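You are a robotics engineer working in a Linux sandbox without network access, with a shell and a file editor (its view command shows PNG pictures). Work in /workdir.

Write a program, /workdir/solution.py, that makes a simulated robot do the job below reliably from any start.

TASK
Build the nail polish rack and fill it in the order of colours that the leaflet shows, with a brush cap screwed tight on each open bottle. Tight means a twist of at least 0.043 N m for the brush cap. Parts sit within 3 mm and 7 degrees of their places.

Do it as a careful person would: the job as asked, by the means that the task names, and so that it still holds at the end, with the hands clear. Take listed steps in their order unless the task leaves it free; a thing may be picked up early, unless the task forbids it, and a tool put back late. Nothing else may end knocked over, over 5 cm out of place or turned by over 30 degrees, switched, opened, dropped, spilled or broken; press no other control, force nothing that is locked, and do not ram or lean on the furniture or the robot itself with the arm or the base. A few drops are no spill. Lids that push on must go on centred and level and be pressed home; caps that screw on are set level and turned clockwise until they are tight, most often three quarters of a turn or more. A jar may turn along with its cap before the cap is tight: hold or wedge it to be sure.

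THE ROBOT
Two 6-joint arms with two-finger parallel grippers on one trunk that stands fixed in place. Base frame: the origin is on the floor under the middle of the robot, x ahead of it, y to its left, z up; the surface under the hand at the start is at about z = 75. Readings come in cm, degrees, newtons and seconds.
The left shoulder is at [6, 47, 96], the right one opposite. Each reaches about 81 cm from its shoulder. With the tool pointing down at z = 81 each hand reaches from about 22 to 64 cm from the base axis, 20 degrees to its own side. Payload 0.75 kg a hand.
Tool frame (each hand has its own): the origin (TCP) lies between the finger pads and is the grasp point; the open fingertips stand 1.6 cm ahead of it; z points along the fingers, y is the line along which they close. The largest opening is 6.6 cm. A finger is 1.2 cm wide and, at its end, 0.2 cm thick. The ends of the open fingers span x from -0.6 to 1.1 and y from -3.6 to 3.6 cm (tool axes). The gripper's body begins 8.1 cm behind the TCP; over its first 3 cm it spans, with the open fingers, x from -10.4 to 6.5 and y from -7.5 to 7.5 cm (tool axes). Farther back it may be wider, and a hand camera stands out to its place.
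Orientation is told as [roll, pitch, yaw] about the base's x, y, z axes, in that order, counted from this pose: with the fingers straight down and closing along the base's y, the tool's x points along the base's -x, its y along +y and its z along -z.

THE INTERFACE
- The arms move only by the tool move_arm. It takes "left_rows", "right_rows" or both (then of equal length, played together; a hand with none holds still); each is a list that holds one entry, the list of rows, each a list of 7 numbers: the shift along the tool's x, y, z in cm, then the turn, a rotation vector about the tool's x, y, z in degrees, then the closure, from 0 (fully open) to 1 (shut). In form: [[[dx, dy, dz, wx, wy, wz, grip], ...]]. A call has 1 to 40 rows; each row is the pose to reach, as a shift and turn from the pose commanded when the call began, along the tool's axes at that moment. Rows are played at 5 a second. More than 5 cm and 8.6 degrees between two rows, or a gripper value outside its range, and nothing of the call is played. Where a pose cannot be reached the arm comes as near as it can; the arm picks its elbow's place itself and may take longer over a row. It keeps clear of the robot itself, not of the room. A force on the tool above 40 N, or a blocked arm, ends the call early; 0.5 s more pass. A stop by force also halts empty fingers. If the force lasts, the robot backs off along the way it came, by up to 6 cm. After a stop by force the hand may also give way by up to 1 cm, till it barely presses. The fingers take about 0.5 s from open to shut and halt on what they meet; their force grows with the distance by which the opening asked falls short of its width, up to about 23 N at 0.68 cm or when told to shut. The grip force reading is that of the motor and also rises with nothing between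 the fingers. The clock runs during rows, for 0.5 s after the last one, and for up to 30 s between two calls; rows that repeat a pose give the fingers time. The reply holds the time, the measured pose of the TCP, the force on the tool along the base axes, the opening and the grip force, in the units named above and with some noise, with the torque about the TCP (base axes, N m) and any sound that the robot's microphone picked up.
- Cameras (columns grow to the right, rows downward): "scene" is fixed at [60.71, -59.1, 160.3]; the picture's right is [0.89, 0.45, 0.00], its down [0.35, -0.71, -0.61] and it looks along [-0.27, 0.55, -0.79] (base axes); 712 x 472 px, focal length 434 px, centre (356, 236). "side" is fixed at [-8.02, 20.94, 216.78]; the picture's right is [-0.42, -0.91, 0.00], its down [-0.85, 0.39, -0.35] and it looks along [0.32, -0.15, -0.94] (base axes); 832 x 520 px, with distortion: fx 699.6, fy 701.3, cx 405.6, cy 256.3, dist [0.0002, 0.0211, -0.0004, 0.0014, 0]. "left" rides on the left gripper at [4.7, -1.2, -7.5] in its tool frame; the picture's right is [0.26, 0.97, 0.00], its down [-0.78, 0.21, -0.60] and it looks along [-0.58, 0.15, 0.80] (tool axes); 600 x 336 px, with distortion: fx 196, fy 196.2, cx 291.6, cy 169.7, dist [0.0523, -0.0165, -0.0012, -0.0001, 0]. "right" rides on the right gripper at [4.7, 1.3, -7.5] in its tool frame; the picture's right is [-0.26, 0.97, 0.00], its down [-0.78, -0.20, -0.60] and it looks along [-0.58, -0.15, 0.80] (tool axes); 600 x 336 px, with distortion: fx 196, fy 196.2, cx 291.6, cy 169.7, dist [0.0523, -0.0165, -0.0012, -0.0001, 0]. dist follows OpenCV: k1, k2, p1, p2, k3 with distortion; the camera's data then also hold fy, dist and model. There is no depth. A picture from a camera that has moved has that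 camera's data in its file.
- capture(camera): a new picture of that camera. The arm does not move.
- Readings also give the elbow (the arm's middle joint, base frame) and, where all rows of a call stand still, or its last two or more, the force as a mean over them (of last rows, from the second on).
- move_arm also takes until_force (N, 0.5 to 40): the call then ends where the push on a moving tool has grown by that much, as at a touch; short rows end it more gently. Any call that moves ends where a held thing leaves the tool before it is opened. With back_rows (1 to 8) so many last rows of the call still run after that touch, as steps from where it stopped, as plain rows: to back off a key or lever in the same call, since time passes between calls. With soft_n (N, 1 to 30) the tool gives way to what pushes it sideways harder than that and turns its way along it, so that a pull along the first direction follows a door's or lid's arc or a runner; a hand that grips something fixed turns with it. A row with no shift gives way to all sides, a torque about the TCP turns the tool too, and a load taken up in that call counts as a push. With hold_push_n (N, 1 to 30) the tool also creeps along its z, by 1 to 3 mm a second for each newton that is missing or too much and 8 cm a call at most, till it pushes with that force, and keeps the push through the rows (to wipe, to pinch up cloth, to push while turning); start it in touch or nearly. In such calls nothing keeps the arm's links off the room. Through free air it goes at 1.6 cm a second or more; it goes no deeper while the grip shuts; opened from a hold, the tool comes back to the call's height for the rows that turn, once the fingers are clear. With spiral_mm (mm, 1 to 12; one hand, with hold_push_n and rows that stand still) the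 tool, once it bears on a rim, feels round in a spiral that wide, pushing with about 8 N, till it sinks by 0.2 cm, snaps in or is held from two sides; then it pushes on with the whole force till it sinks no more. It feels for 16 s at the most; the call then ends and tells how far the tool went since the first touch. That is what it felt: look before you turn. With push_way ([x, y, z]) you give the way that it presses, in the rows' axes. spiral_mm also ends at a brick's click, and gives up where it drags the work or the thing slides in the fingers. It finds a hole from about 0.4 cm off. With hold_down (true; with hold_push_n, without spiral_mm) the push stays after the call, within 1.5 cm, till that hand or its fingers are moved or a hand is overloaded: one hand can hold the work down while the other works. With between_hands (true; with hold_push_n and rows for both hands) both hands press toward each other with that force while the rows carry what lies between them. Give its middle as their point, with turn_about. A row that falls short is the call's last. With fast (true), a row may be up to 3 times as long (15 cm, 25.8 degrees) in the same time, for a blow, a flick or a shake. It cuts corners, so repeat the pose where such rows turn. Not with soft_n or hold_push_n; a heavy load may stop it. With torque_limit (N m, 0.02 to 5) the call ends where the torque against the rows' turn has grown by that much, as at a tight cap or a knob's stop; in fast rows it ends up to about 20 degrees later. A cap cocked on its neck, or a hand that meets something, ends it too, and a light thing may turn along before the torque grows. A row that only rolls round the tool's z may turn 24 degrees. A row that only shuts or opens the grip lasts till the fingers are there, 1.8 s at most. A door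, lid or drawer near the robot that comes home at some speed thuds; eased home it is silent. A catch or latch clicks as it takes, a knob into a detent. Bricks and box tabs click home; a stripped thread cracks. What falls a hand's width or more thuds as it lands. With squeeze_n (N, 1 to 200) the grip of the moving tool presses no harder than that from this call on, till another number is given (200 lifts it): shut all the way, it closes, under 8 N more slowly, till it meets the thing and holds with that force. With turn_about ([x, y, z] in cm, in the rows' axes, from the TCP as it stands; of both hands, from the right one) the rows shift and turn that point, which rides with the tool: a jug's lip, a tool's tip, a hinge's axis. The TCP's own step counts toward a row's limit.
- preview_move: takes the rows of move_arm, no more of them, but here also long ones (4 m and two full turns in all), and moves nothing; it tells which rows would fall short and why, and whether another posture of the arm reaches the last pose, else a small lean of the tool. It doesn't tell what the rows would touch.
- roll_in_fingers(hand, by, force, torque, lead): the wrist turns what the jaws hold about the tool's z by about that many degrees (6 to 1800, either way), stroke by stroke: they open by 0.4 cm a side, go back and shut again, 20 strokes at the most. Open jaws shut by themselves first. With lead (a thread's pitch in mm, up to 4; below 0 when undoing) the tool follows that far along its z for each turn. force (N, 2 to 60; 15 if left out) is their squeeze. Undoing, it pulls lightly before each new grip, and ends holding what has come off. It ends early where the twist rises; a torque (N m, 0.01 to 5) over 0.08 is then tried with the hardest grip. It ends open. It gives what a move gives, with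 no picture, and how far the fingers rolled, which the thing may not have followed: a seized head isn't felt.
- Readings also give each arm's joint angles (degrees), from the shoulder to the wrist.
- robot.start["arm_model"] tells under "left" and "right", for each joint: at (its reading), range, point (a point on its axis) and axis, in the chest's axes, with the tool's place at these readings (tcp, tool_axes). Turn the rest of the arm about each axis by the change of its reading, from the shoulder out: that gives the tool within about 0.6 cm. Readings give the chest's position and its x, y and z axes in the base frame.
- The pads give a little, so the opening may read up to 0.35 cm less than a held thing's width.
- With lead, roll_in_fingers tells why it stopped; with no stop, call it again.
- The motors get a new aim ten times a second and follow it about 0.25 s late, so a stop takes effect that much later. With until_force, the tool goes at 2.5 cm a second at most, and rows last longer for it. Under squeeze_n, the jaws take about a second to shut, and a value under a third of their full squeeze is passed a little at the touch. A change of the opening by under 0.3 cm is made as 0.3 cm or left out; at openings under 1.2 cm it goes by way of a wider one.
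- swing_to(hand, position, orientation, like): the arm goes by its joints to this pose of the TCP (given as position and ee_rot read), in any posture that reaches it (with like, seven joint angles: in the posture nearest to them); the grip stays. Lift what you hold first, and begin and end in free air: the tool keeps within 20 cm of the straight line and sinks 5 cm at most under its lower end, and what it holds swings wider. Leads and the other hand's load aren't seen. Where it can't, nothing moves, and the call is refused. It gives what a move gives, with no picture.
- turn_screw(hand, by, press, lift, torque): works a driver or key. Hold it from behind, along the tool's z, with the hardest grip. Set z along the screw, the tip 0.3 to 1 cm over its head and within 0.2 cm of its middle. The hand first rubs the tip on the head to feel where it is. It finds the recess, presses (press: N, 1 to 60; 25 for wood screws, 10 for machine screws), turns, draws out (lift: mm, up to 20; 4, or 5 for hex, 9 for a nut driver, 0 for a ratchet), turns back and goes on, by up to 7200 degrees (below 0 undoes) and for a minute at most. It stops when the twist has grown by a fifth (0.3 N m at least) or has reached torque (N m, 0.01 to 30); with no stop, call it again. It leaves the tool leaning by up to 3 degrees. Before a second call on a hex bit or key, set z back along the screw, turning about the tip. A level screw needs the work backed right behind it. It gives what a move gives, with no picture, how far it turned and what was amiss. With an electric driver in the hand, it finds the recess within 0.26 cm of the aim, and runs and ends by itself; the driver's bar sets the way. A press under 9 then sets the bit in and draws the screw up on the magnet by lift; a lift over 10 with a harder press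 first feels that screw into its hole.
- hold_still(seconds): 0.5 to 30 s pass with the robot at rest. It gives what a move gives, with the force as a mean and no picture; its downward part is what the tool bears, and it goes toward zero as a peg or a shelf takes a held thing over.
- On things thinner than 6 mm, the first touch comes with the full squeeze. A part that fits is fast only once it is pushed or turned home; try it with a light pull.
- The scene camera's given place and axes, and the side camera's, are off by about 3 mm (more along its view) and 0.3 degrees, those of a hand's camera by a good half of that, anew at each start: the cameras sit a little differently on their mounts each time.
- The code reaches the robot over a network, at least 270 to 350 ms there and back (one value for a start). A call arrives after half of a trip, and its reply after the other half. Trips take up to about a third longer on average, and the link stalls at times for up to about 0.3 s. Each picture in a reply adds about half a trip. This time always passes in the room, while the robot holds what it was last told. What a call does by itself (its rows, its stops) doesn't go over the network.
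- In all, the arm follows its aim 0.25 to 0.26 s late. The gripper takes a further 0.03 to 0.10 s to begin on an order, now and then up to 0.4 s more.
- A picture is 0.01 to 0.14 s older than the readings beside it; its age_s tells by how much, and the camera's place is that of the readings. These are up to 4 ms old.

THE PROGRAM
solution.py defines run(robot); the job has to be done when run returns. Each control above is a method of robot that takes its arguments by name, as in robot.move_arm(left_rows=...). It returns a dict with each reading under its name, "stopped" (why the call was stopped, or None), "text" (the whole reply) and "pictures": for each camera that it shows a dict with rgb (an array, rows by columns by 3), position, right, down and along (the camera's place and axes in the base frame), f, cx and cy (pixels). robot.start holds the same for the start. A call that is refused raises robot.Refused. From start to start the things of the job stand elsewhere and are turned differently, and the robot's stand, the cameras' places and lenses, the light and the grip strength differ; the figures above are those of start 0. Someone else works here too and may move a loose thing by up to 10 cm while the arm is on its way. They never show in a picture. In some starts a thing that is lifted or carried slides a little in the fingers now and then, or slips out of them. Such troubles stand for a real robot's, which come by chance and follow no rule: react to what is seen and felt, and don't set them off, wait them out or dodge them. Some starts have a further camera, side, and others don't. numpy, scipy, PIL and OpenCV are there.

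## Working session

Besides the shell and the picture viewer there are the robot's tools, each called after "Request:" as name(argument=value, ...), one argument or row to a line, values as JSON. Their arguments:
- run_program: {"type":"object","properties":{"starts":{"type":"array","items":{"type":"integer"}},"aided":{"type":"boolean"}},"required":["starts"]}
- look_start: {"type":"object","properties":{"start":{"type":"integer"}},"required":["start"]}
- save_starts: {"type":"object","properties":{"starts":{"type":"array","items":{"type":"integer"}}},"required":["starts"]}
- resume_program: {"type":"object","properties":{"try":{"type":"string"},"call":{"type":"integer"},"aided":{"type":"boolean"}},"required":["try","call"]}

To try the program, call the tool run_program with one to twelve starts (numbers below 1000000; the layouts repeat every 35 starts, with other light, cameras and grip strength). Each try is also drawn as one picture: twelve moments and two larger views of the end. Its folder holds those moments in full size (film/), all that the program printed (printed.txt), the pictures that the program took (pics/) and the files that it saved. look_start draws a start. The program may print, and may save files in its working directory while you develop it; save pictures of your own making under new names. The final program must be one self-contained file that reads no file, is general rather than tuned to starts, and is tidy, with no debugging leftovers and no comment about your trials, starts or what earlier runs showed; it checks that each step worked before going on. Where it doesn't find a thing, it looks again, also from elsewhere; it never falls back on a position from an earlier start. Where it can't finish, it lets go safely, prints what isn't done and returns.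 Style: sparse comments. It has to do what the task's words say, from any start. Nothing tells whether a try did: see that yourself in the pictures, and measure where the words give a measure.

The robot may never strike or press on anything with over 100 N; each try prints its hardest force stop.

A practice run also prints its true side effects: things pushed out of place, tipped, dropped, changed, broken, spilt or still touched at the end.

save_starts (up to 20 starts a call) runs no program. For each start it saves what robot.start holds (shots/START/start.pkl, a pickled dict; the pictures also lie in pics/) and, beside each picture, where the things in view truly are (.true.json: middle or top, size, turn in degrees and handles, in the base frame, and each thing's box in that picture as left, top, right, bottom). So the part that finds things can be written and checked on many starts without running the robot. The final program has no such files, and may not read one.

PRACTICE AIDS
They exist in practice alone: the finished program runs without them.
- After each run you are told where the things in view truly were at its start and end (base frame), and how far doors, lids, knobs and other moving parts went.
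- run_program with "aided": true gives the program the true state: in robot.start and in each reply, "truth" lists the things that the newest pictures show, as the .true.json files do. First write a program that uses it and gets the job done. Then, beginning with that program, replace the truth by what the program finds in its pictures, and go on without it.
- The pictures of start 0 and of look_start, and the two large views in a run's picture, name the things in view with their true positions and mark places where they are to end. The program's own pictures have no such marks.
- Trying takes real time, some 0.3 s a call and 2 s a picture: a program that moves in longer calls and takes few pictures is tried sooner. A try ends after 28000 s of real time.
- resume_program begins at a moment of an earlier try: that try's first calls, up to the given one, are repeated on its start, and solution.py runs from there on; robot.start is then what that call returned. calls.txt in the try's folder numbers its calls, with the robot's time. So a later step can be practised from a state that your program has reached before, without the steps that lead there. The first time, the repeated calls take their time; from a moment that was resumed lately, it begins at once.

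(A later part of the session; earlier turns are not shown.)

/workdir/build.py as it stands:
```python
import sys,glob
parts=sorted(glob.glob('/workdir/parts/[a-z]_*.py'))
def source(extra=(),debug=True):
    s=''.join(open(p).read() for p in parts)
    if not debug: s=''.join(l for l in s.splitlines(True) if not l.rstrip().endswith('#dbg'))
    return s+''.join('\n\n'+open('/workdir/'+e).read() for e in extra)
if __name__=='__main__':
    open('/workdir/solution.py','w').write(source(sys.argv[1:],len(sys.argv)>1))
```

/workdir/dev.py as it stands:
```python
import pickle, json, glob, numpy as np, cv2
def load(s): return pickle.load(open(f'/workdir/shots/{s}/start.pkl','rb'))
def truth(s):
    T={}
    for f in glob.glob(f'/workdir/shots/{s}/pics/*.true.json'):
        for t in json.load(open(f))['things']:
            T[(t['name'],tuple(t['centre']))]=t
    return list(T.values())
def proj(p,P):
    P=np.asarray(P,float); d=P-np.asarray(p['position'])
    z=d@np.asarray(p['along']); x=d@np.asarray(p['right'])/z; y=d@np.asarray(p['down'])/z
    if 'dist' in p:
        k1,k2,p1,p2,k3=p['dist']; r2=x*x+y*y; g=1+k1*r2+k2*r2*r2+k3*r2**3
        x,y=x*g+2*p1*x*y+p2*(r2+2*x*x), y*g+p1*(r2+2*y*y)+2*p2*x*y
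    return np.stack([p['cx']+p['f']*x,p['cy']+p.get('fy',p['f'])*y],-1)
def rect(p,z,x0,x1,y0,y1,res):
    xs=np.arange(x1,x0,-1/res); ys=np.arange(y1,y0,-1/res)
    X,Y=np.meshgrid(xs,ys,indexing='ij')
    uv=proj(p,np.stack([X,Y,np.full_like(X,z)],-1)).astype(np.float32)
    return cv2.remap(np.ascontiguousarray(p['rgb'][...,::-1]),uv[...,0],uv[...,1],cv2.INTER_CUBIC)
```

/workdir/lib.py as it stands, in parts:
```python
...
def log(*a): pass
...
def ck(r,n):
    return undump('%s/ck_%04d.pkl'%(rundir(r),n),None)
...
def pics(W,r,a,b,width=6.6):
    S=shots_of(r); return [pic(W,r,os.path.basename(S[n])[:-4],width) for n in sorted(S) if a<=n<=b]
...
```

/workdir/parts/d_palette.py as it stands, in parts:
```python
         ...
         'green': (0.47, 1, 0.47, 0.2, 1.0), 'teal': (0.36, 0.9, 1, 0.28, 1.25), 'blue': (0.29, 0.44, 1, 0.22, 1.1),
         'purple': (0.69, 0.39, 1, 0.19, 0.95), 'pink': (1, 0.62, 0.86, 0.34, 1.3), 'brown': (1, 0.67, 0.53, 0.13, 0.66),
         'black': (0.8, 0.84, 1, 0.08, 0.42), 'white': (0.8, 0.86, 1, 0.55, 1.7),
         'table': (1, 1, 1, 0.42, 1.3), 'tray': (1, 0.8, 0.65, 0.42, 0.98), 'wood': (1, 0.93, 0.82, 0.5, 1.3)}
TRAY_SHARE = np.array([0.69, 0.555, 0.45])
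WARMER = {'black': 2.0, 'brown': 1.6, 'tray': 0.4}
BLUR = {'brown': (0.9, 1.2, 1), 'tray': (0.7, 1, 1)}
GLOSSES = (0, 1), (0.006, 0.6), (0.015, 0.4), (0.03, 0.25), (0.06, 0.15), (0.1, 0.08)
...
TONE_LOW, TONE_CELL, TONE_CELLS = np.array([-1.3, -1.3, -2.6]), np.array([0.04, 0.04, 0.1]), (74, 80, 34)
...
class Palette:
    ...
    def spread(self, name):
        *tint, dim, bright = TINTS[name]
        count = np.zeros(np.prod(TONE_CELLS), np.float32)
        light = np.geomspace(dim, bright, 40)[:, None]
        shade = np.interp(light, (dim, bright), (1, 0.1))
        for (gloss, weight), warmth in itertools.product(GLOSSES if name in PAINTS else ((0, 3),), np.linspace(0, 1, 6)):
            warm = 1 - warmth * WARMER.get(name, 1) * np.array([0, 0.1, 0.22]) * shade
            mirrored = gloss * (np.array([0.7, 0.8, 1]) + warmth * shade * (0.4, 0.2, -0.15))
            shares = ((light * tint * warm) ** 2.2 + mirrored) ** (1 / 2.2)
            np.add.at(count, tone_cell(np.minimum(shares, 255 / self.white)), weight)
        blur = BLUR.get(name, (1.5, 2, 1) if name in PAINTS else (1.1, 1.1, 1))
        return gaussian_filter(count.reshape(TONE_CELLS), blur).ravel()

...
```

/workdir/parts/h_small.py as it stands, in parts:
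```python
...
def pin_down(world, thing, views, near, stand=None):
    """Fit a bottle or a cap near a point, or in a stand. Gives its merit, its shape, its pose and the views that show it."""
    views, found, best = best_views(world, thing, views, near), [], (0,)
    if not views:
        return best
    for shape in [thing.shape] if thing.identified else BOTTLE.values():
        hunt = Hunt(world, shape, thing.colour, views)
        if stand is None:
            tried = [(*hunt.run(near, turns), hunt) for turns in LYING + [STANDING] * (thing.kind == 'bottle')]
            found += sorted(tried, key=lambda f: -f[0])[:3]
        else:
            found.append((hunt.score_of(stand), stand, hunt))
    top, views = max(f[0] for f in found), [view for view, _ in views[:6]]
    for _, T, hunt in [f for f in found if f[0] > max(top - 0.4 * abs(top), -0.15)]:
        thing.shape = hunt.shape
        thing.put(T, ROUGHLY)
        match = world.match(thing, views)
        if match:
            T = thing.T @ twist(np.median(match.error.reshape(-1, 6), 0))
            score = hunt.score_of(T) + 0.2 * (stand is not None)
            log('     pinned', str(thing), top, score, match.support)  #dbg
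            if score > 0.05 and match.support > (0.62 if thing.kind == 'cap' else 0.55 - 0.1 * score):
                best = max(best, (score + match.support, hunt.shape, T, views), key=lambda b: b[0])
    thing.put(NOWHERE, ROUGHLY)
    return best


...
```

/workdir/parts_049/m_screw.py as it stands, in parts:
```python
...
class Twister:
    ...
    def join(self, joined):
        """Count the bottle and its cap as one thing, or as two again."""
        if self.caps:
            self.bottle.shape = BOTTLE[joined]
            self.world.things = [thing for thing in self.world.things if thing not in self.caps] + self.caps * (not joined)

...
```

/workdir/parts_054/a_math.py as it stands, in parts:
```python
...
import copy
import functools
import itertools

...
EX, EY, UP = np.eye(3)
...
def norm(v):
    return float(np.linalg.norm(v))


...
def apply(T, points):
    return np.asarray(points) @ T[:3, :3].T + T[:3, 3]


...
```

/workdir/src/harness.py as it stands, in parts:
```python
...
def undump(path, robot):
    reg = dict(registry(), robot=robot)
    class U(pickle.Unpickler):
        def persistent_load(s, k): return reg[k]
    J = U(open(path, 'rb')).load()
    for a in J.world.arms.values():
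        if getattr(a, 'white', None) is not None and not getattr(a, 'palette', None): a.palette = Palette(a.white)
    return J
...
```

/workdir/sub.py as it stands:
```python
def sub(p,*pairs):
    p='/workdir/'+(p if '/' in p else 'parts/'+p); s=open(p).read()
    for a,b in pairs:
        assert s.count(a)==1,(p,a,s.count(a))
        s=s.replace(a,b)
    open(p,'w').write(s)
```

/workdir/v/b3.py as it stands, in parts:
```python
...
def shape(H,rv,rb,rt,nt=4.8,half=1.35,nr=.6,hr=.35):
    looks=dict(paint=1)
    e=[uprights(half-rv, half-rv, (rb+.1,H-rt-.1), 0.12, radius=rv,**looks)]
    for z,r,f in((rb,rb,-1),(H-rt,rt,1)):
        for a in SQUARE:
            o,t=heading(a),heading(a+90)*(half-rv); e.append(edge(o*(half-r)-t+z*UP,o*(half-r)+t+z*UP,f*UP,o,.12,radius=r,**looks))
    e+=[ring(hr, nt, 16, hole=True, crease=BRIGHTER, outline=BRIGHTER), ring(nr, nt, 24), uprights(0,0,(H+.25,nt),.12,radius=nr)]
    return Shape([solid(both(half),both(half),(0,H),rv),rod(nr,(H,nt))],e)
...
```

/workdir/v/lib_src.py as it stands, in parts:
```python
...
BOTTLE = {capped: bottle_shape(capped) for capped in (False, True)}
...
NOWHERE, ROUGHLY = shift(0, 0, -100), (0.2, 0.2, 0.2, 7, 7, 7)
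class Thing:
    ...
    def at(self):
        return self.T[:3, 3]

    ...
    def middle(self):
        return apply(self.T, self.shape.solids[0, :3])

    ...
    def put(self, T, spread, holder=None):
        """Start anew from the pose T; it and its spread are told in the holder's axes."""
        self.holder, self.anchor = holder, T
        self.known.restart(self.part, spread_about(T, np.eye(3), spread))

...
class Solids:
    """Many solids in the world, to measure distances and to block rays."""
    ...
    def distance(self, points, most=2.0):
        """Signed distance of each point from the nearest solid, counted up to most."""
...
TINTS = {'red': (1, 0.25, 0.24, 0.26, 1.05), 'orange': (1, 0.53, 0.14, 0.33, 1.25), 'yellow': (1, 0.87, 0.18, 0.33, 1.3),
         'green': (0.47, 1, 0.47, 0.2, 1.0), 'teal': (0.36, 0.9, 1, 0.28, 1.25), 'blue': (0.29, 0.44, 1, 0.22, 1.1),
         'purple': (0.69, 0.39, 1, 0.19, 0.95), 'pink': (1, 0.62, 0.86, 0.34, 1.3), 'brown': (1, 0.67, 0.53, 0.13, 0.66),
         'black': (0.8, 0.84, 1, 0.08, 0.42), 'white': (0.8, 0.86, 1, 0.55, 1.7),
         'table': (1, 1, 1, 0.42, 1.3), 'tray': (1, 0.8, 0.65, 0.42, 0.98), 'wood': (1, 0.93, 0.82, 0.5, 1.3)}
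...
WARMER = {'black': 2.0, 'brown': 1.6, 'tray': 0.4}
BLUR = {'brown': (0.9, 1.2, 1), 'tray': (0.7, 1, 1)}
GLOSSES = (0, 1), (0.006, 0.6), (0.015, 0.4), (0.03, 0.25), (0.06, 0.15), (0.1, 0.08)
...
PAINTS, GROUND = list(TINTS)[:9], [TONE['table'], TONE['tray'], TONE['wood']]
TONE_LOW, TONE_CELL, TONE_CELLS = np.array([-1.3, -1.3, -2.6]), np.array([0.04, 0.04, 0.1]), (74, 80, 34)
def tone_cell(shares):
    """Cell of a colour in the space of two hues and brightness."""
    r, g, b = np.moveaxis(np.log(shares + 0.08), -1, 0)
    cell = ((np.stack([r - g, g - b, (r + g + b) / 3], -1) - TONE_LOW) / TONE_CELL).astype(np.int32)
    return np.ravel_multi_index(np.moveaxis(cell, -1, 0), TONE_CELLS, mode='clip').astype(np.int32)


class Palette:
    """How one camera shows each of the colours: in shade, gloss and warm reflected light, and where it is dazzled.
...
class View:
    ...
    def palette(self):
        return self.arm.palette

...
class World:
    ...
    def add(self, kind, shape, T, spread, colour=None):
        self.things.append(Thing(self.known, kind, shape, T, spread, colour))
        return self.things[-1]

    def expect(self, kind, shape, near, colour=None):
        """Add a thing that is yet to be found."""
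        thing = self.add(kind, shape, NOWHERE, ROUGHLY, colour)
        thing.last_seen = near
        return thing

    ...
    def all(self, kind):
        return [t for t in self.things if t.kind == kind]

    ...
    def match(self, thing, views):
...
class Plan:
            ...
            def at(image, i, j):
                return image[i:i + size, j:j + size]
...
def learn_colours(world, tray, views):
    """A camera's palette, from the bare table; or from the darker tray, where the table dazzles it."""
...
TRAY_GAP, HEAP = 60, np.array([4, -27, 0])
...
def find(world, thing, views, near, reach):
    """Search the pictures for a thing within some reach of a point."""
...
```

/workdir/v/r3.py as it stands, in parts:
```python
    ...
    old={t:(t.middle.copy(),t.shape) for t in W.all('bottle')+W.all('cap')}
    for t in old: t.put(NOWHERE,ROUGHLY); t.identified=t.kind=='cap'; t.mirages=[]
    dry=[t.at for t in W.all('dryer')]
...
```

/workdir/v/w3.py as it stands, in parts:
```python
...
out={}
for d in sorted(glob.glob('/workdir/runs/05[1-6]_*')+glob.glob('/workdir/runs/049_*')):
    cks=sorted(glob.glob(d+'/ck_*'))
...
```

View /workdir/v/a.png

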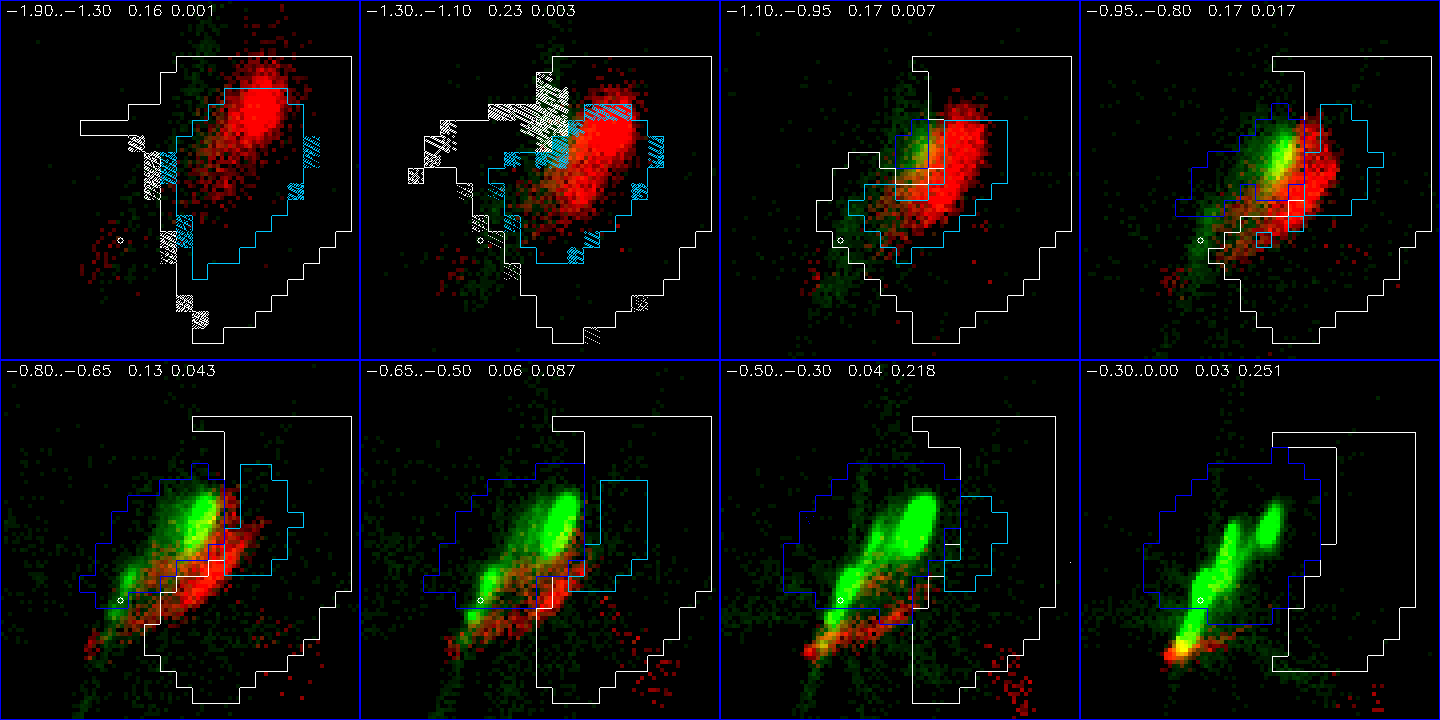

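```bash
cd /workdir; cat > v/w5.py <<'EOF'
from lib import *
import lib
from scipy.optimize import minimize
D=pickle.load(open('v/colours.pkl','rb'))
runs=[r for r in D.values() if r['white'].max()<250]
FINE=len(sys.argv)>1
if FINE:
    lib.TONE_CELL=np.array([.025,.025,.1]); lib.TONE_CELLS=(118,128,34)
K=.04/lib.TONE_CELL[0]
def hist(name,rs=runs):
    H=np.zeros(np.prod(lib.TONE_CELLS))
    for r in rs:
        if name not in r: continue
        x,w=r[name] if name!='back' else (r[name],np.ones(len(r[name])))
        np.add.at(H,tone_cell(x/r['white']),w/w.sum())
    return H/H.sum()
Hb,Hk=hist('brown'),hist('back')
Ho=sum(hist(c) for c in PAINTS if c!='brown')/8
use=(Hb+Hk+Ho)>0
P=Palette.__new__(Palette); P.white=np.float32([200,185,150])
def spread(name,tint,dim,bright,warmer,blur,gl):
    count = np.zeros(np.prod(lib.TONE_CELLS), np.float32)
    light = np.geomspace(dim, bright, 40)[:, None]
    shade = np.interp(light, (dim, bright), (1, 0.1))
    for (gloss, weight), warmth in itertools.product(gl, np.linspace(0, 1, 6)):
        warm = 1 - warmth * warmer * np.array([0, 0.1, 0.22]) * shade
        mirrored = gloss * (np.array([0.7, 0.8, 1]) + warmth * shade * (0.4, 0.2, -0.15))
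        shares = ((light * tint * warm) ** 2.2 + mirrored) ** (1 / 2.2)
        np.add.at(count, tone_cell(np.minimum(shares, 255 / P.white)), weight)
    return gaussian_filter(count.reshape(lib.TONE_CELLS), np.array(blur)*(K,K,1)).ravel()*K*K
def std(name):
    *t,d,b=TINTS[name]
    return spread(name,np.array(t),d,b,WARMER.get(name,1),BLUR.get(name,(1.5,2,1) if name in PAINTS else (1.1,1.1,1)),GLOSSES if name in PAINTS else ((0,3),))
S={n:std(n) for n in TINTS}
def verdict(x):
    s=dict(S)
    s['brown']=spread('brown',np.array([1,x[0],x[1]]),x[2],x[3],x[4],(abs(x[5]),abs(x[6]),1),GLOSSES)*x[14]
    s['tray']=spread('tray',np.array([1,x[7],x[8]]),x[9],x[10],x[11],(abs(x[12]),abs(x[13]),1),((0,3),))
    tot=sum(s.values())+.002
    return (s['brown']-s['table']-s['tray']-s['wood']-.1*s['white']-.15*s['black'])/tot,s['brown']/tot,(s['table']+s['tray']+s['wood'])/tot
def loss(x,show=False):
    v,pb,pg=verdict(x)
    p=np.clip((v+1)/2,.02,.98)
    L=-(Hb*np.log(p)).sum()-2.5*(Hk*np.log(1-p)).sum()+(Ho*pb).sum()*2
    if show:
        per=[np.average(v[tone_cell(r['brown'][0]/r['white'])],weights=r['brown'][1]) for r in runs]
        print(round(L,4),'brown',np.percentile(per,[0,5,10,25,50,75,100]),'back %.3f pos %.4f others %.4f'%((Hk*v).sum(),(Hk*(v>0)).sum(),(Ho*pb).sum()))
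    return L
x0=np.array([.67,.53,.13,.66,1.6,.9,1.2, .8,.65,.42,.98,.4,.7,1,1.])
loss(x0,True)
step=np.array([.02,.03,.02,.06,.4,.2,.3,.012,.02,.04,.05,.2,.15,.2,.5])
x=x0.copy(); best=loss(x); t0=time.time()
for rnd in range(6):
    for k in range(len(x)):
        for sg in (1,-1):
            moved=False
            while True:
                y=x.copy(); y[k]+=sg*step[k]
                if y[k]<=0 or (k in (5,6,12,13) and y[k]<.35): break
                L=loss(y)
                if L<best-2e-4: x,best,moved=y,L,True
                else: break
            if moved: break
    print(np.round(x,3)); loss(x,True); sys.stdout.flush()
    if rnd%2: step*=.5
    if time.time()-t0>100: break
EOF
(./py v/w5.py > v/o1.txt 2>&1 &  ./py v/w5.py fine > v/o2.txt 2>&1; wait); cat v/o1.txt; echo; cat v/o2.txt
```

```text
0.9271 brown [0.03 0.1  0.15 0.31 0.43 0.54 0.65] back -0.831 pos 0.0085 others 0.0359
[0.71 0.56 0.27 0.48 2.   0.9  0.9  0.84 0.65 0.42 0.98 0.6  0.55 1.   2.  ]
0.6425 brown [0.02 0.5  0.57 0.68 0.75 0.81 0.86] back -0.800 pos 0.0173 others 0.0223
[0.71 0.56 0.27 0.42 2.   0.9  0.9  0.84 0.65 0.38 0.98 0.6  0.55 1.   3.5 ]
0.6263 brown [0.02 0.53 0.6  0.7  0.76 0.82 0.88] back -0.806 pos 0.0184 others 0.0226
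[0.71 0.56 0.27 0.42 2.   0.8  0.9  0.82 0.65 0.38 0.98 0.5  0.55 1.   5.  ]
0.6202 brown [0.02 0.54 0.62 0.71 0.77 0.83 0.89] back -0.808 pos 0.0177 others 0.0232
[0.71 0.56 0.27 0.42 2.   0.8  0.9  0.82 0.66 0.38 0.98 0.7  0.55 1.   5.75]
0.6181 brown [0.02 0.54 0.62 0.71 0.77 0.83 0.89] back -0.809 pos 0.0182 others 0.0238
[0.71 0.57 0.28 0.42 2.   0.75 0.9  0.82 0.66 0.37 0.98 0.7  0.55 1.   5.75]
0.6159 brown [0.02 0.54 0.62 0.71 0.77 0.83 0.89] back -0.809 pos 0.0178 others 0.0228
[0.71 0.57 0.28 0.42 2.   0.75 0.9  0.82 0.67 0.37 0.98 0.7  0.55 1.   5.75]
0.6157 brown [0.02 0.53 0.6  0.7  0.77 0.83 0.89] back -0.810 pos 0.0148 others 0.0227

0.9302 brown [0.03 0.1  0.16 0.31 0.44 0.53 0.65] back -0.832 pos 0.0080 others 0.0352
[0.71 0.56 0.27 0.48 2.   0.9  0.9  0.84 0.65 0.42 0.98 0.6  0.55 1.   2.  ]
0.6399 brown [0.02 0.52 0.57 0.68 0.76 0.81 0.87] back -0.801 pos 0.0185 others 0.0221
[0.71 0.56 0.25 0.42 2.4  0.9  0.9  0.84 0.65 0.38 1.03 0.6  0.55 1.   4.  ]
0.6225 brown [0.02 0.56 0.61 0.72 0.79 0.84 0.89] back -0.807 pos 0.0183 others 0.0244
[0.71 0.56 0.26 0.42 2.4  0.8  0.9  0.83 0.65 0.36 1.   0.6  0.55 1.1  5.  ]
0.6158 brown [0.02 0.55 0.61 0.71 0.77 0.83 0.89] back -0.810 pos 0.0157 others 0.0240
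[0.71 0.56 0.26 0.42 2.   0.8  0.9  0.83 0.66 0.36 1.   0.6  0.55 1.1  5.5 ]
0.6139 brown [0.02 0.54 0.62 0.71 0.78 0.84 0.89] back -0.809 pos 0.0159 others 0.0236
[0.71 0.56 0.26 0.42 2.   0.75 0.9  0.83 0.66 0.37 1.   0.6  0.55 1.1  5.5 ]
0.6131 brown [0.02 0.54 0.61 0.71 0.77 0.83 0.89] back -0.811 pos 0.0137 others 0.0230
[0.71 0.55 0.26 0.42 2.   0.7  0.9  0.83 0.66 0.37 1.   0.6  0.55 1.1  5.5 ]
0.6122 brown [0.01 0.54 0.61 0.71 0.77 0.83 0.89] back -0.810 pos 0.0136 others 0.0223
```

```bash
cd /workdir; rm -rf parts_056; cp -r parts parts_056; cat > v/e1.py <<'EOF'
from sub import sub
sub('d_palette.py',
("'brown': (1, 0.67, 0.53, 0.13, 0.66)","'brown': (1, 0.71, 0.56, 0.24, 0.46)"),
("'tray': (1, 0.8, 0.65, 0.42, 0.98)","'tray': (1, 0.825, 0.66, 0.38, 1.0)"),
("WARMER = {'black': 2.0, 'brown': 1.6, 'tray': 0.4}\nBLUR = {'brown': (0.9, 1.2, 1), 'tray': (0.7, 1, 1)}",
 "WARMER, LIKELIER = {'black': 2.0, 'brown': 2.0, 'tray': 0.6}, {'brown': 3.5}\nBLUR = {'brown': (0.8, 0.9, 1), 'tray': (0.55, 1, 1)}"),
("return gaussian_filter(count.reshape(TONE_CELLS), blur).ravel()","return LIKELIER.get(name, 1) * gaussian_filter(count.reshape(TONE_CELLS), blur).ravel()"))
sub('a_math.py',("import functools\n",""))
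EOF
PYTHONPATH=. python3 v/e1.py; grep -n "functools" parts/*; ./py v/w4.py | tail -12
cat > v/w6.py <<'EOF'
from lib import *
import lib
runs=sorted(glob.glob('/workdir/runs/05[1-6]_*'))[int(sys.argv[1])::2]
for d in runs:
    cks=sorted(glob.glob(d+'/ck_*'))
    J=undump(cks[0],None); W=J.world
    if not J.order or d.endswith('054_start87'): continue
    W.known.__dict__.setdefault('spare',[])
    others,views=W.views; heap=W.middle+HEAP
    for a,tray,vs in zip(W.arms.values(),W.all('tray'),W.views): a.palette=learn_colours(W,tray,vs)
    for v in views+others: v.cache.pop('tones',None)
    b=[t for t in W.all('bottle') if t.colour=='brown'][0]
    old=b.middle.copy()
    caps=[(c,c.T) for c in W.all('cap')]
    for c,_ in caps: c.put(NOWHERE,ROUGHLY)
    b.put(NOWHERE,ROUGHLY); b.identified=False; b.mirages=[]
    got=[]; orig=lib.pin_down
    def spy(*a):
        r=orig(*a); 
        if r[0]:
            taken=Solids([(t.T,t.shape.solids) for t in W.all('bottle')+W.all('cap')]).distance(apply(r[2],[1.7*UP]))[0]<=0
            got.append('%.2f%s@%s'%(r[0],'T' if taken else '',np.round(apply(r[2],1.7*UP)[:2]).astype(int)))
        return r
    lib.pin_down=spy
    ok=find(W,b,views,heap,32); e=norm(b.middle-old); first=got[:]; got.clear()
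    for c,T in caps: c.put(T,ROUGHLY)
    b2=W.expect('bottle',BOTTLE[True],heap,'brown')
    ok2=find(W,b2,views,heap,32)
    lib.pin_down=orig
    print(d[14:],ok,'%.1f'%e,'open' if b.shape is BOTTLE[False] else 'CAPPED',' '.join(first),'| second',ok2,' '.join(got),flush=True)
EOF
(./py v/w6.py 0 > v/o1.txt 2>&1 &  ./py v/w6.py 1 > v/o2.txt 2>&1; wait); sort v/o1.txt v/o2.txt
```

```text
red [0.51 0.62 0.64 0.69 0.73 0.77 0.88]
orange [0.41 0.52 0.57 0.69 0.78 0.83 0.9 ]
yellow [0.4  0.59 0.71 0.78 0.84 0.88 0.95]
green [0.62 0.67 0.71 0.74 0.77 0.8  0.97]
teal [0.75 0.76 0.78 0.81 0.84 0.86 0.98]
blue [0.63 0.64 0.66 0.7  0.74 0.77 0.92]
purple [0.65 0.67 0.68 0.71 0.73 0.78 0.91]
pink [0.72 0.79 0.8  0.83 0.86 0.88 0.97]
brown [0.02 0.5  0.56 0.67 0.74 0.8  0.87]
back [-0.84 -0.83 -0.83 -0.82 -0.81 -0.8  -0.69]
051_start48 True 0.0 open 1.75@[ 57 -30] | second False 1.83T@[ 57 -30] 1.71T@[ 57 -30] 1.76T@[ 57 -30] 1.76T@[ 57 -30]
051_start50 True 0.0 open 1.85@[ 43 -17] | second False 1.84T@[ 43 -17] 1.65T@[ 43 -17] 1.72T@[ 43 -17]
051_start54 True 0.0 open 1.81@[ 44 -26] | second False 1.58T@[ 44 -26] 1.75T@[ 44 -26] 1.79T@[ 44 -26] 1.70T@[ 44 -26] 0.83T@[ 35 -13]
051_start63 True 0.1 open 1.62@[ 45 -27] | second False 1.48T@[ 45 -27] 1.37T@[ 45 -27] 1.48T@[ 45 -27]
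051_start64 True 0.0 open 1.50@[ 49 -41] | second False 0.79T@[ 31 -42] 1.44T@[ 49 -41]
052_start116 True 21.5 open 1.41@[ 67 -33] | second False 0.70T@[ 61 -20]
052_start60 True 0.1 open 1.72@[ 35 -40] | second False 1.59T@[ 35 -40] 1.66T@[ 35 -40] 0.78T@[ 31 -30]
052_start65 True 0.0 open 1.88@[ 34 -32] | second False 1.87T@[ 34 -32] 1.83T@[ 34 -32] 0.82T@[ 51 -34]
052_start66 True 0.0 open 1.81@[ 49 -36] | second False 1.62T@[ 49 -36] 1.73T@[ 49 -36] 1.67T@[ 49 -36] 0.94T@[ 27 -29]
052_start67 True 0.0 open 1.59@[ 29 -46] | second False 
052_start69 True 0.0 open 1.52@[ 59 -29] | second False 1.49T@[ 59 -29] 1.32T@[ 59 -29] 0.79T@[ 43 -32]
052_start82 True 0.0 open 1.67@[ 36 -33] | second False 1.71T@[ 36 -33] 1.63T@[ 36 -33] 1.55T@[ 36 -33]
052_start93 True 0.0 open 1.46@[ 34 -12] | second False 1.57T@[ 34 -12] 1.57T@[ 34 -12]
053_start62 True 0.0 open 1.61@[ 27 -32] | second False 0.73T@[39 -6] 0.83T@[39 -6] 0.70T@[ 46 -12] 0.77T@[ 46 -12]
053_start68 True 0.0 open 1.62@[ 41 -24] | second False 1.63T@[ 41 -24] 1.58T@[ 41 -24] 1.47T@[ 41 -24] 1.65T@[ 41 -24]
053_start70 True 0.0 open 1.75@[ 45 -24] | second False 1.80T@[ 45 -24] 1.78T@[ 45 -24] 1.62T@[ 45 -24]
053_start71 True 0.0 open 1.65@[ 32 -25] | second False 1.50T@[ 32 -25]
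053_start72 True 0.0 open 1.79@[ 43 -41] | second False 1.74T@[ 43 -41] 1.76T@[ 43 -41] 1.76T@[ 43 -41] 0.80T@[ 39 -29]
053_start73 True 0.1 open 1.24@[ 62 -30] | second False 1.20T@[ 62 -30]
053_start74 True 0.0 open 1.71@[ 38 -45] | second False 1.68T@[ 38 -45] 1.72T@[ 38 -45]
053_start75 True 0.1 open 1.59@[ 29 -33] | second False 1.52T@[ 29 -33]
053_start76 True 0.0 open 1.43@[ 34 -18] | second False 0.80T@[ 53 -36] 1.42T@[ 34 -18] 0.77T@[ 44 -32]
053_start77 True 0.0 open 1.65@[ 26 -37] | second False 1.46T@[ 26 -37] 1.55T@[ 26 -37] 1.65T@[ 26 -37]
053_start78 True 0.0 open 1.61@[ 31 -35] | second False 1.54T@[ 31 -35] 1.65T@[ 31 -35]
053_start80 True 0.1 open 1.49@[ 34 -23] | second False 1.46T@[ 34 -23] 1.52T@[ 34 -23]
054_start114 True 0.0 open 1.75@[ 41 -33] | second False 1.76T@[ 41 -33] 1.74T@[ 41 -33] 1.74T@[ 41 -33] 1.75T@[ 41 -33]
054_start83 True 0.0 open 1.71@[ 57 -30] | second False 1.74T@[ 57 -30] 1.65T@[ 57 -30] 1.75T@[ 57 -30] 1.79T@[ 57 -30]
054_start84 True 0.0 open 1.75@[ 53 -41] | second False 1.72T@[ 53 -41] 1.81T@[ 53 -41] 0.75T@[ 34 -30]
054_start85 True 0.0 open 1.82@[ 43 -17] | second False 1.81T@[ 43 -17] 1.72T@[ 43 -17] 0.84T@[ 38 -11]
054_start86 True 0.0 open 1.73@[ 43 -44] | second False 1.66T@[ 43 -44] 0.79T@[ 54 -32] 1.51T@[ 43 -44] 1.69T@[ 43 -45] 0.90T@[ 35 -15]
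054_start88 True 0.0 open 1.79@[ 48 -26] | second False 1.81T@[ 48 -26] 1.82T@[ 48 -26] 1.63T@[ 48 -26]
054_start90 True 0.0 open 1.86@[ 51 -40] | second False 1.75T@[ 51 -40] 1.86T@[ 51 -40] 1.83T@[ 51 -39]
054_start91 True 0.0 open 1.70@[ 42 -36] | second False 1.72T@[ 42 -36] 1.79T@[ 42 -36]
054_start92 True 0.0 open 1.57@[ 37 -14] | second False 1.64T@[ 38 -14]
054_start94 True 0.1 open 1.66@[ 33 -15] | second False 1.56T@[ 33 -15] 1.60T@[ 33 -15] 0.75T@[ 30 -22]
054_start96 True 0.0 open 1.70@[ 58 -50] | second False 1.66T@[ 58 -50] 1.51T@[ 58 -50] 0.79T@[ 63 -41]
056_start200 True 0.0 open 1.75@[ 36 -40] | second False 1.79T@[ 36 -40] 1.65T@[ 36 -40] 0.72T@[ 54 -43] 1.54T@[ 36 -40]
056_start201 True 0.0 open 1.72@[ 58 -50] | second False 1.65T@[ 58 -50] 1.68T@[ 58 -50] 1.76T@[ 58 -50]
056_start202 True 0.3 open 1.58@[ 27 -32] | second False 0.78T@[39 -6] 0.78T@[ 47 -12] 0.64T@[39 -6] 0.76T@[ 47 -12] 0.84T@[32 -6]
056_start203 True 0.1 open 1.63@[ 45 -27] | second False 1.49T@[ 45 -27] 1.57T@[ 45 -27] 1.55T@[ 45 -27]
056_start204 True 0.0 open 1.29@[ 48 -41] | second False 1.36T@[ 49 -41] 1.29T@[ 48 -41]
056_start205 True 0.1 open 1.80@[ 34 -33] | second False 1.78T@[ 34 -32] 1.73T@[ 34 -32]
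056_start206 True 0.0 open 1.70@[ 49 -35] | second False 1.65T@[ 49 -35] 1.71T@[ 49 -35] 1.55T@[ 49 -35]
056_start208 True 0.0 open 1.77@[ 41 -23] | second False 1.71T@[ 41 -23] 1.76T@[ 41 -23] 1.80T@[ 41 -23] 0.86T@[ 27 -12] 0.73T@[ 36 -27]
056_start211 True 0.0 open 1.71@[ 32 -25] | second False 1.59T@[ 32 -25] 0.76T@[ 45 -17] 0.83T@[ 44 -32]
056_start213 True 187.8 open 1.37@[ 62 -31] | second False 1.31T@[ 62 -31] 0.85T@[ 43 -22]
056_start87 True 0.0 open 1.54@[ 35 -37] | second False 1.56T@[ 35 -37] 1.37T@[ 35 -37]
```

```bash
cd /workdir; cat > v/w7.py <<'EOF'
from lib import *
import lib
lib.log=lambda *a: print('   ',*[('%.2f'%x if isinstance(x,float) else x) for x in a]) if a[0].strip().startswith('pinned') and a[-1]>.42 else None
for n,hi in ((841,925),(925,939),(939,1022),(1022,1104),(1104,1125)):
    J=ck('056_start213',n); W=J.world
    for a in W.arms.values(): a.palette=Palette(a.palette.white)
    b=[t for t in W.all('bottle') if t.colour=='brown'][0]
    b.identified=False; b.mirages=[]
    views=[v for v in pics(W,'056_start213',n,hi) if v.arm]
    b.put(NOWHERE,ROUGHLY)
    near=W.all('base')[0].at
    ok=find(W,b,views,near,16)
    print(n,len(views),ok,b.at,flush=True)
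EOF
./py v/w7.py; python3 - <<'EOF'
import glob,re,collections
R=collections.defaultdict(list)
for f in sorted(glob.glob('/workdir/runs/05[1-6]_*/log.txt')):
    best=[]
    for l in open(f):
        m=re.match(r'\s+pinned (.*?) (-?[\d.]+) (-?[\d.]+) (-?[\d.]+)$',l)
        if m: best.append((float(m[3])+float(m[4]),float(m[3]),float(m[4])))
        elif l.startswith('find'):
            m=re.match(r'find (.*?) (True|False)',l)
            if m[2]=='True' and best: R[m[1]].append((max(best),f[14:-8]))
            best=[]
for k,v in R.items(): print(k,len(v),[('%.2f/%.2f'%x[0][1:],x[1]) for x in sorted(v)[:5]])
EOF
```

```text
841 41 False [   0.    0. -100.]
         pinned brown bottle 0.53 0.27 0.42
         pinned brown bottle 0.53 0.47 0.46
         pinned brown bottle 0.53 0.30 0.45
         pinned brown bottle 0.01 -0.14 0.52
         pinned brown bottle 0.51 0.49 0.47
925 8 False [   0.    0. -100.]
939 43 False [   0.    0. -100.]
1022 41 False [   0.    0. -100.]
1104 8 False [   0.    0. -100.]
red bottle 52 [('0.46/0.74', '056_start204'), ('0.54/0.75', '054_start87'), ('0.73/0.60', '053_start80'), ('0.63/0.77', '051_start64'), ('0.75/0.65', '056_start213')]
orange bottle 50 [('0.21/0.80', '054_start87'), ('0.42/0.75', '054_start87'), ('0.42/0.83', '056_start87'), ('0.55/0.77', '054_start91'), ('0.48/0.91', '054_start88')]
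yellow bottle 52 [('0.54/0.47', '054_start87'), ('0.57/0.51', '054_start87'), ('0.64/0.48', '054_start87'), ('0.61/0.52', '054_start87'), ('0.49/0.69', '056_start87')]
green bottle 49 [('0.70/0.68', '053_start78'), ('0.72/0.74', '053_start68'), ('0.74/0.74', '052_start67'), ('0.81/0.67', '053_start80'), ('0.73/0.76', '053_start70')]
teal bottle 51 [('0.44/0.89', '054_start87'), ('0.73/0.89', '053_start72'), ('0.83/0.79', '054_start88'), ('0.87/0.78', '053_start71'), ('0.83/0.86', '052_start82')]
blue bottle 48 [('0.68/0.87', '054_start87'), ('0.75/0.81', '056_start205'), ('0.70/0.87', '052_start65'), ('0.75/0.82', '056_start211'), ('0.77/0.81', '054_start92')]
purple bottle 51 [('0.09/0.59', '054_start87'), ('0.07/0.67', '054_start87'), ('0.61/0.79', '056_start87'), ('0.68/0.77', '056_start206'), ('0.67/0.86', '053_start74')]
pink bottle 55 [('0.21/0.85', '054_start87'), ('0.82/0.47', '052_start66'), ('0.64/0.79', '056_start204'), ('0.79/0.77', '052_start67'), ('0.75/0.82', '053_start68')]
brown bottle 52 [('0.06/0.57', '056_start213'), ('0.13/0.66', '052_start116'), ('0.12/0.68', '053_start73'), ('0.35/0.51', '056_start213'), ('0.16/0.75', '056_start87')]
cap 227 [('0.09/0.73', '054_start87'), ('0.19/0.64', '052_start116'), ('0.14/0.74', '051_start63'), ('0.11/0.83', '053_start78'), ('0.27/0.67', '053_start80')]
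```

```bash
cd /workdir; cat > v/e1.py <<'EOF'
from sub import sub
sub('h_small.py',
("""            if score > 0.05 and match.support > (0.62 if thing.kind == 'cap' else 0.55 - 0.1 * score):
""","""            least = {None: 0.62, 'brown': 0.57}.get(thing.colour, 0.55 - 0.1 * score)
            if score > (0.2 if thing.kind == 'bottle' else 0.05) and match.support > least:
"""))
EOF
PYTHONPATH=. python3 v/e1.py
sed -i "s/    for t in old: t.put(NOWHERE,ROUGHLY)/    for v in others+views: v.cache.pop('tones',None)\n    for t in old: t.put(NOWHERE,ROUGHLY)/" v/r3.py
(./py v/r3.py 051 052 053 > v/o1.txt 2>&1 &  ./py v/r3.py 054 056 > v/o2.txt 2>&1; wait); cat v/o1.txt v/o2.txt | grep -v dryer | cut -c1-150
```

```text
/051_start48 [array([182., 170., 138.], dtype=float32), array([189., 173., 140.], dtype=float32)] 0.3s edge 28.91 28.91 True
/051_start50 [array([168., 161., 133.], dtype=float32), array([200., 187., 158.], dtype=float32)] 0.2s edge 23.59 23.59 True
/051_start54 [array([222., 185., 137.], dtype=float32), array([217., 194., 151.], dtype=float32)] 0.2s edge 23.89 23.89 True
/051_start63 [array([213., 191., 154.], dtype=float32), array([230., 209., 168.], dtype=float32)] 0.3s edge 18.89 18.89 True
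/051_start64 [array([179., 164., 136.], dtype=float32), array([188., 181., 153.], dtype=float32)] 0.2s edge 19.35 19.35 True
052_start116 [array([198., 184., 155.], dtype=float32), array([204., 182., 151.], dtype=float32)] 0.1s edge 28.58 28.58 True
     brown bottle True [ 67.6 -32.6  76.2] tilt 91 False [ 47.4 -25.1  77.3]
/052_start60 [array([215., 193., 145.], dtype=float32), array([202., 188., 147.], dtype=float32)] 0.1s edge 23.49 23.49 True
/052_start65 [array([244.93, 218.02, 180.  ], dtype=float32), array([233., 208., 165.], dtype=float32)] 0.2s edge 23.55 23.55 True
/052_start66 [array([195., 175., 143.], dtype=float32), array([191., 177., 148.], dtype=float32)] 0.1s edge 18.64 18.64 True
/052_start67 [array([178., 171., 141.], dtype=float32), array([197., 177., 140.], dtype=float32)] 0.2s edge 18.68 18.68 True
     cap True [ 42.  -33.8  76.5] tilt 89 False [ 57.4 -19.9  75.8]
/052_start69 [array([205., 189., 154.], dtype=float32), array([199., 180., 144.], dtype=float32)] 0.2s edge 23.92 23.92 True
/052_start82 [array([180., 165., 134.], dtype=float32), array([206., 181., 147.], dtype=float32)] 0.2s edge 18.80 18.80 True
/052_start93 [array([228., 204., 159.], dtype=float32), array([182., 161., 127.], dtype=float32)] 0.2s edge 24.19 24.19 True
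/053_start62 [array([192., 180., 150.], dtype=float32), array([197., 178., 146.], dtype=float32)] 0.3s edge 23.83 23.83 True
/053_start68 [array([158., 147., 117.], dtype=float32), array([194., 173., 136.], dtype=float32)] 0.2s edge 19.31 19.31 True
/053_start70 [array([203., 188., 158.], dtype=float32), array([203., 180., 147.], dtype=float32)] 0.3s edge 23.97 23.97 True
/053_start71 [array([183. , 173.5, 146. ], dtype=float32), array([194., 180., 148.], dtype=float32)] 0.2s edge 18.86 18.61 True
/053_start72 [array([204., 182., 140.], dtype=float32), array([227., 211., 168.], dtype=float32)] 0.3s edge 18.70 18.70 True
/053_start73 [array([230., 204., 158.], dtype=float32), array([227., 193., 145.], dtype=float32)] 0.2s edge 23.85 23.85 True
/053_start74 [array([192., 175., 145.], dtype=float32), array([174., 171., 147.], dtype=float32)] 0.3s edge 19.00 19.00 True
/053_start75 [array([185., 166., 130.], dtype=float32), array([178., 155., 120.], dtype=float32)] 0.1s edge 16.76 16.76 True
/053_start76 [array([224., 207., 166.], dtype=float32), array([222., 210., 169.], dtype=float32)] 0.2s edge 29.20 29.20 True
/053_start77 [array([184. , 175.5, 146. ], dtype=float32), array([199., 176., 141.], dtype=float32)] 0.2s edge 18.51 18.51 True
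/053_start78 [array([203., 184., 151.], dtype=float32), array([198., 179., 146.], dtype=float32)] 0.2s edge 16.58 16.58 True
/053_start80 [array([183., 170., 143.], dtype=float32), array([190., 178., 150.], dtype=float32)] 0.1s edge 18.54 18.54 True
054_start114 [array([190., 183., 152.], dtype=float32), array([184., 172., 144.], dtype=float32)] 0.2s edge 28.87 28.87 True
/054_start83 [array([181., 172., 139.], dtype=float32), array([181., 173., 140.], dtype=float32)] 0.2s edge 28.67 28.67 True
/054_start84 [array([246., 219., 173.], dtype=float32), array([228., 207., 166.], dtype=float32)] 0.2s edge 24.31 24.31 True
/054_start85 [array([183., 171., 149.], dtype=float32), array([187., 176., 152.], dtype=float32)] 0.2s edge 24.25 24.25 True
/054_start86 [array([229., 214., 182.], dtype=float32), array([218., 210., 172.], dtype=float32)] 0.3s edge 28.78 28.78 True
/054_start87 [array([195., 179., 145.], dtype=float32), array([334.78, 318.92, 271.11], dtype=float32)] 0.2s edge 24.19 23.94 True
     brown bottle True [ 35.1 -37.2  77.3] tilt 1 False [  0.    0.  -98.2]
     cap True [ 51.5 -12.4  76.4] tilt 91 False [31.1 -3.6 76.2]
     cap True [ 40.  -27.5  76.4] tilt 92 False [  0.    0.  -98.3]
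     cap True [ 29.1 -32.6  76.4] tilt 92 False [  0.    0.  -98.3]
     cap True [ 63.6 -21.3  75.7] tilt 91 False [  0.    0.  -98.3]
     cap False [  0.    0.  -98.3] tilt 0 False [  0.    0.  -98.3]
/054_start88 [array([200., 183., 146.], dtype=float32), array([241., 212., 166.], dtype=float32)] 0.1s edge 23.75 23.75 True
/054_start90 [array([181., 165., 132.], dtype=float32), array([193., 179., 150.], dtype=float32)] 0.2s edge 23.62 23.62 True
/054_start91 [array([182., 169., 135.], dtype=float32), array([188., 173., 139.], dtype=float32)] 0.2s edge 18.86 18.86 True
/054_start92 [array([192., 178., 152.], dtype=float32), array([199., 185., 154.], dtype=float32)] 0.3s edge 18.71 18.71 True
/054_start94 [array([185., 169., 138.], dtype=float32), array([194., 181., 151.], dtype=float32)] 0.2s edge 23.85 23.85 True
/054_start96 [array([164., 150., 119.], dtype=float32), array([196., 180., 145.], dtype=float32)] 0.2s edge 28.72 28.72 True
056_start200 [array([356.52, 322.52, 266.67], dtype=float32), array([237., 208., 168.], dtype=float32)] 0.3s edge 23.84 23.84 True
056_start201 [array([187., 178., 151.], dtype=float32), array([171., 149., 120.], dtype=float32)] 0.3s edge 28.86 28.86 True
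056_start202 [array([304.35, 275.68, 231.11], dtype=float32), array([229., 214., 179.], dtype=float32)] 0.2s edge 24.06 24.06 True
056_start203 [array([108.,  97.,  78.], dtype=float32), array([108.,  97.,  78.], dtype=float32)] 0.2s edge 19.14 18.89 True
056_start204 [array([212., 198., 163.], dtype=float32), array([363.77, 338.74, 284.44], dtype=float32)] 0.2s edge 18.79 18.79 True
056_start205 [array([314.49, 277.48, 222.22], dtype=float32), array([286.96, 270.27, 224.44], dtype=float32)] 0.2s edge 23.55 23.55 True
056_start206 [array([190., 176., 142.], dtype=float32), array([196., 176., 144.], dtype=float32)] 0.2s edge 18.45 18.45 True
056_start208 [array([187., 163., 127.], dtype=float32), array([189., 170., 136.], dtype=float32)] 0.3s edge 19.56 19.56 True
056_start211 [array([130., 122.,  98.], dtype=float32), array([190., 180., 148.], dtype=float32)] 0.2s edge 18.71 18.71 True
056_start213 [array([209., 192., 159.], dtype=float32), array([215., 206., 170.], dtype=float32)] 0.2s edge 23.75 24.00 True
     brown bottle True [ 62.4 -30.6  76.3] tilt 90 False [  0.    0.  -98.2]
     cap True [ 62.7 -23.3  75.8] tilt 92 False 
/056_start87 [array([195., 179., 145.], dtype=float32), array([339.13, 320.72, 273.33], dtype=float32)] 0.2s edge 23.94 23.94 True
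```

```bash
cd /workdir; ./py v/r3.py 052_start67 | grep -E "cap|dryer"; ./lg 052_start67 '^(find cap|TROUBLE|LEG cap)' | head; grep -n -E "pinned cap" runs/052_start67/log.txt | head -30; python3 build.py; python3 v/lint.py; wc solution.py
```

```text
   dryer [array([ 54.48, -56.78,  74.99])] [array([ 54.46, -56.77,  74.99])]
     cap True [ 57.  -25.8  75.8] tilt 93 False [ 57.  -25.8  75.9]
     cap True [ 27.  -31.7  76.5] tilt 91 False [ 27.  -31.7  76.6]
     cap True [ 42.  -33.8  76.5] tilt 89 False [ 57.4 -19.9  75.8]
     cap True [ 57.4 -19.9  75.8] tilt 93 False [ 27.  -31.7  76.6]
find cap True [57.72 -27.31 75.93] 92.00
find cap True [25.6 -30.8 76.62] 91.44
find cap True [57.42 -21.59 75.86] 92.86
find cap True [25.61 -30.81 76.61] 91.48
LEG cap right 2.83 2.83 True w 1.70 tilts 38.78 51.87 [.31 2.9 .6 2.9 ] [27.02 -31.74 76.55] 91.28
LEG cap right 2.81 2.81 True w 1.70 tilts 38.83 51.31 [.3 2.9 .6 2.9] [27.03 -31.74 76.54] 91.33
TROUBLE the cap is not where it was 647
find cap False [. . -100.] .00
find cap False [. . -100.] .00
find cap True [43.41 -33.13 76.61] 90.52
176:     pinned cap 0.33 0.28 0.85
178:     pinned cap 0.33 0.27 0.86
183:     pinned cap 0.48 0.42 0.69
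185:     pinned cap 0.48 0.42 0.68
188:     pinned cap 0.48 0.41 0.70
194:     pinned cap 0.56 0.34 0.86
197:     pinned cap 0.56 0.33 0.85
199:     pinned cap 0.56 0.35 0.84
204:     pinned cap 0.33 0.22 0.85
206:     pinned cap 0.33 0.21 0.86
208:     pinned cap 0.27 0.22 0.87
210:     pinned cap 0.27 0.21 0.86
212:     pinned cap 0.44 0.43 0.69
215:     pinned cap 0.44 0.40 0.71
217:     pinned cap 0.44 0.41 0.65
1145:     pinned cap 0.29 0.16 0.82
1147:     pinned cap 0.29 0.15 0.83
1413:     pinned cap 0.43 0.30 0.87
1415:     pinned cap 0.43 0.26 0.89
unused top ['run']
unused attrs set()
undefined []
observe unused ['tries']
prepare unused ['attempt']
3120 lines; longest 138 []
  3119  17959 144212 solution.py
```

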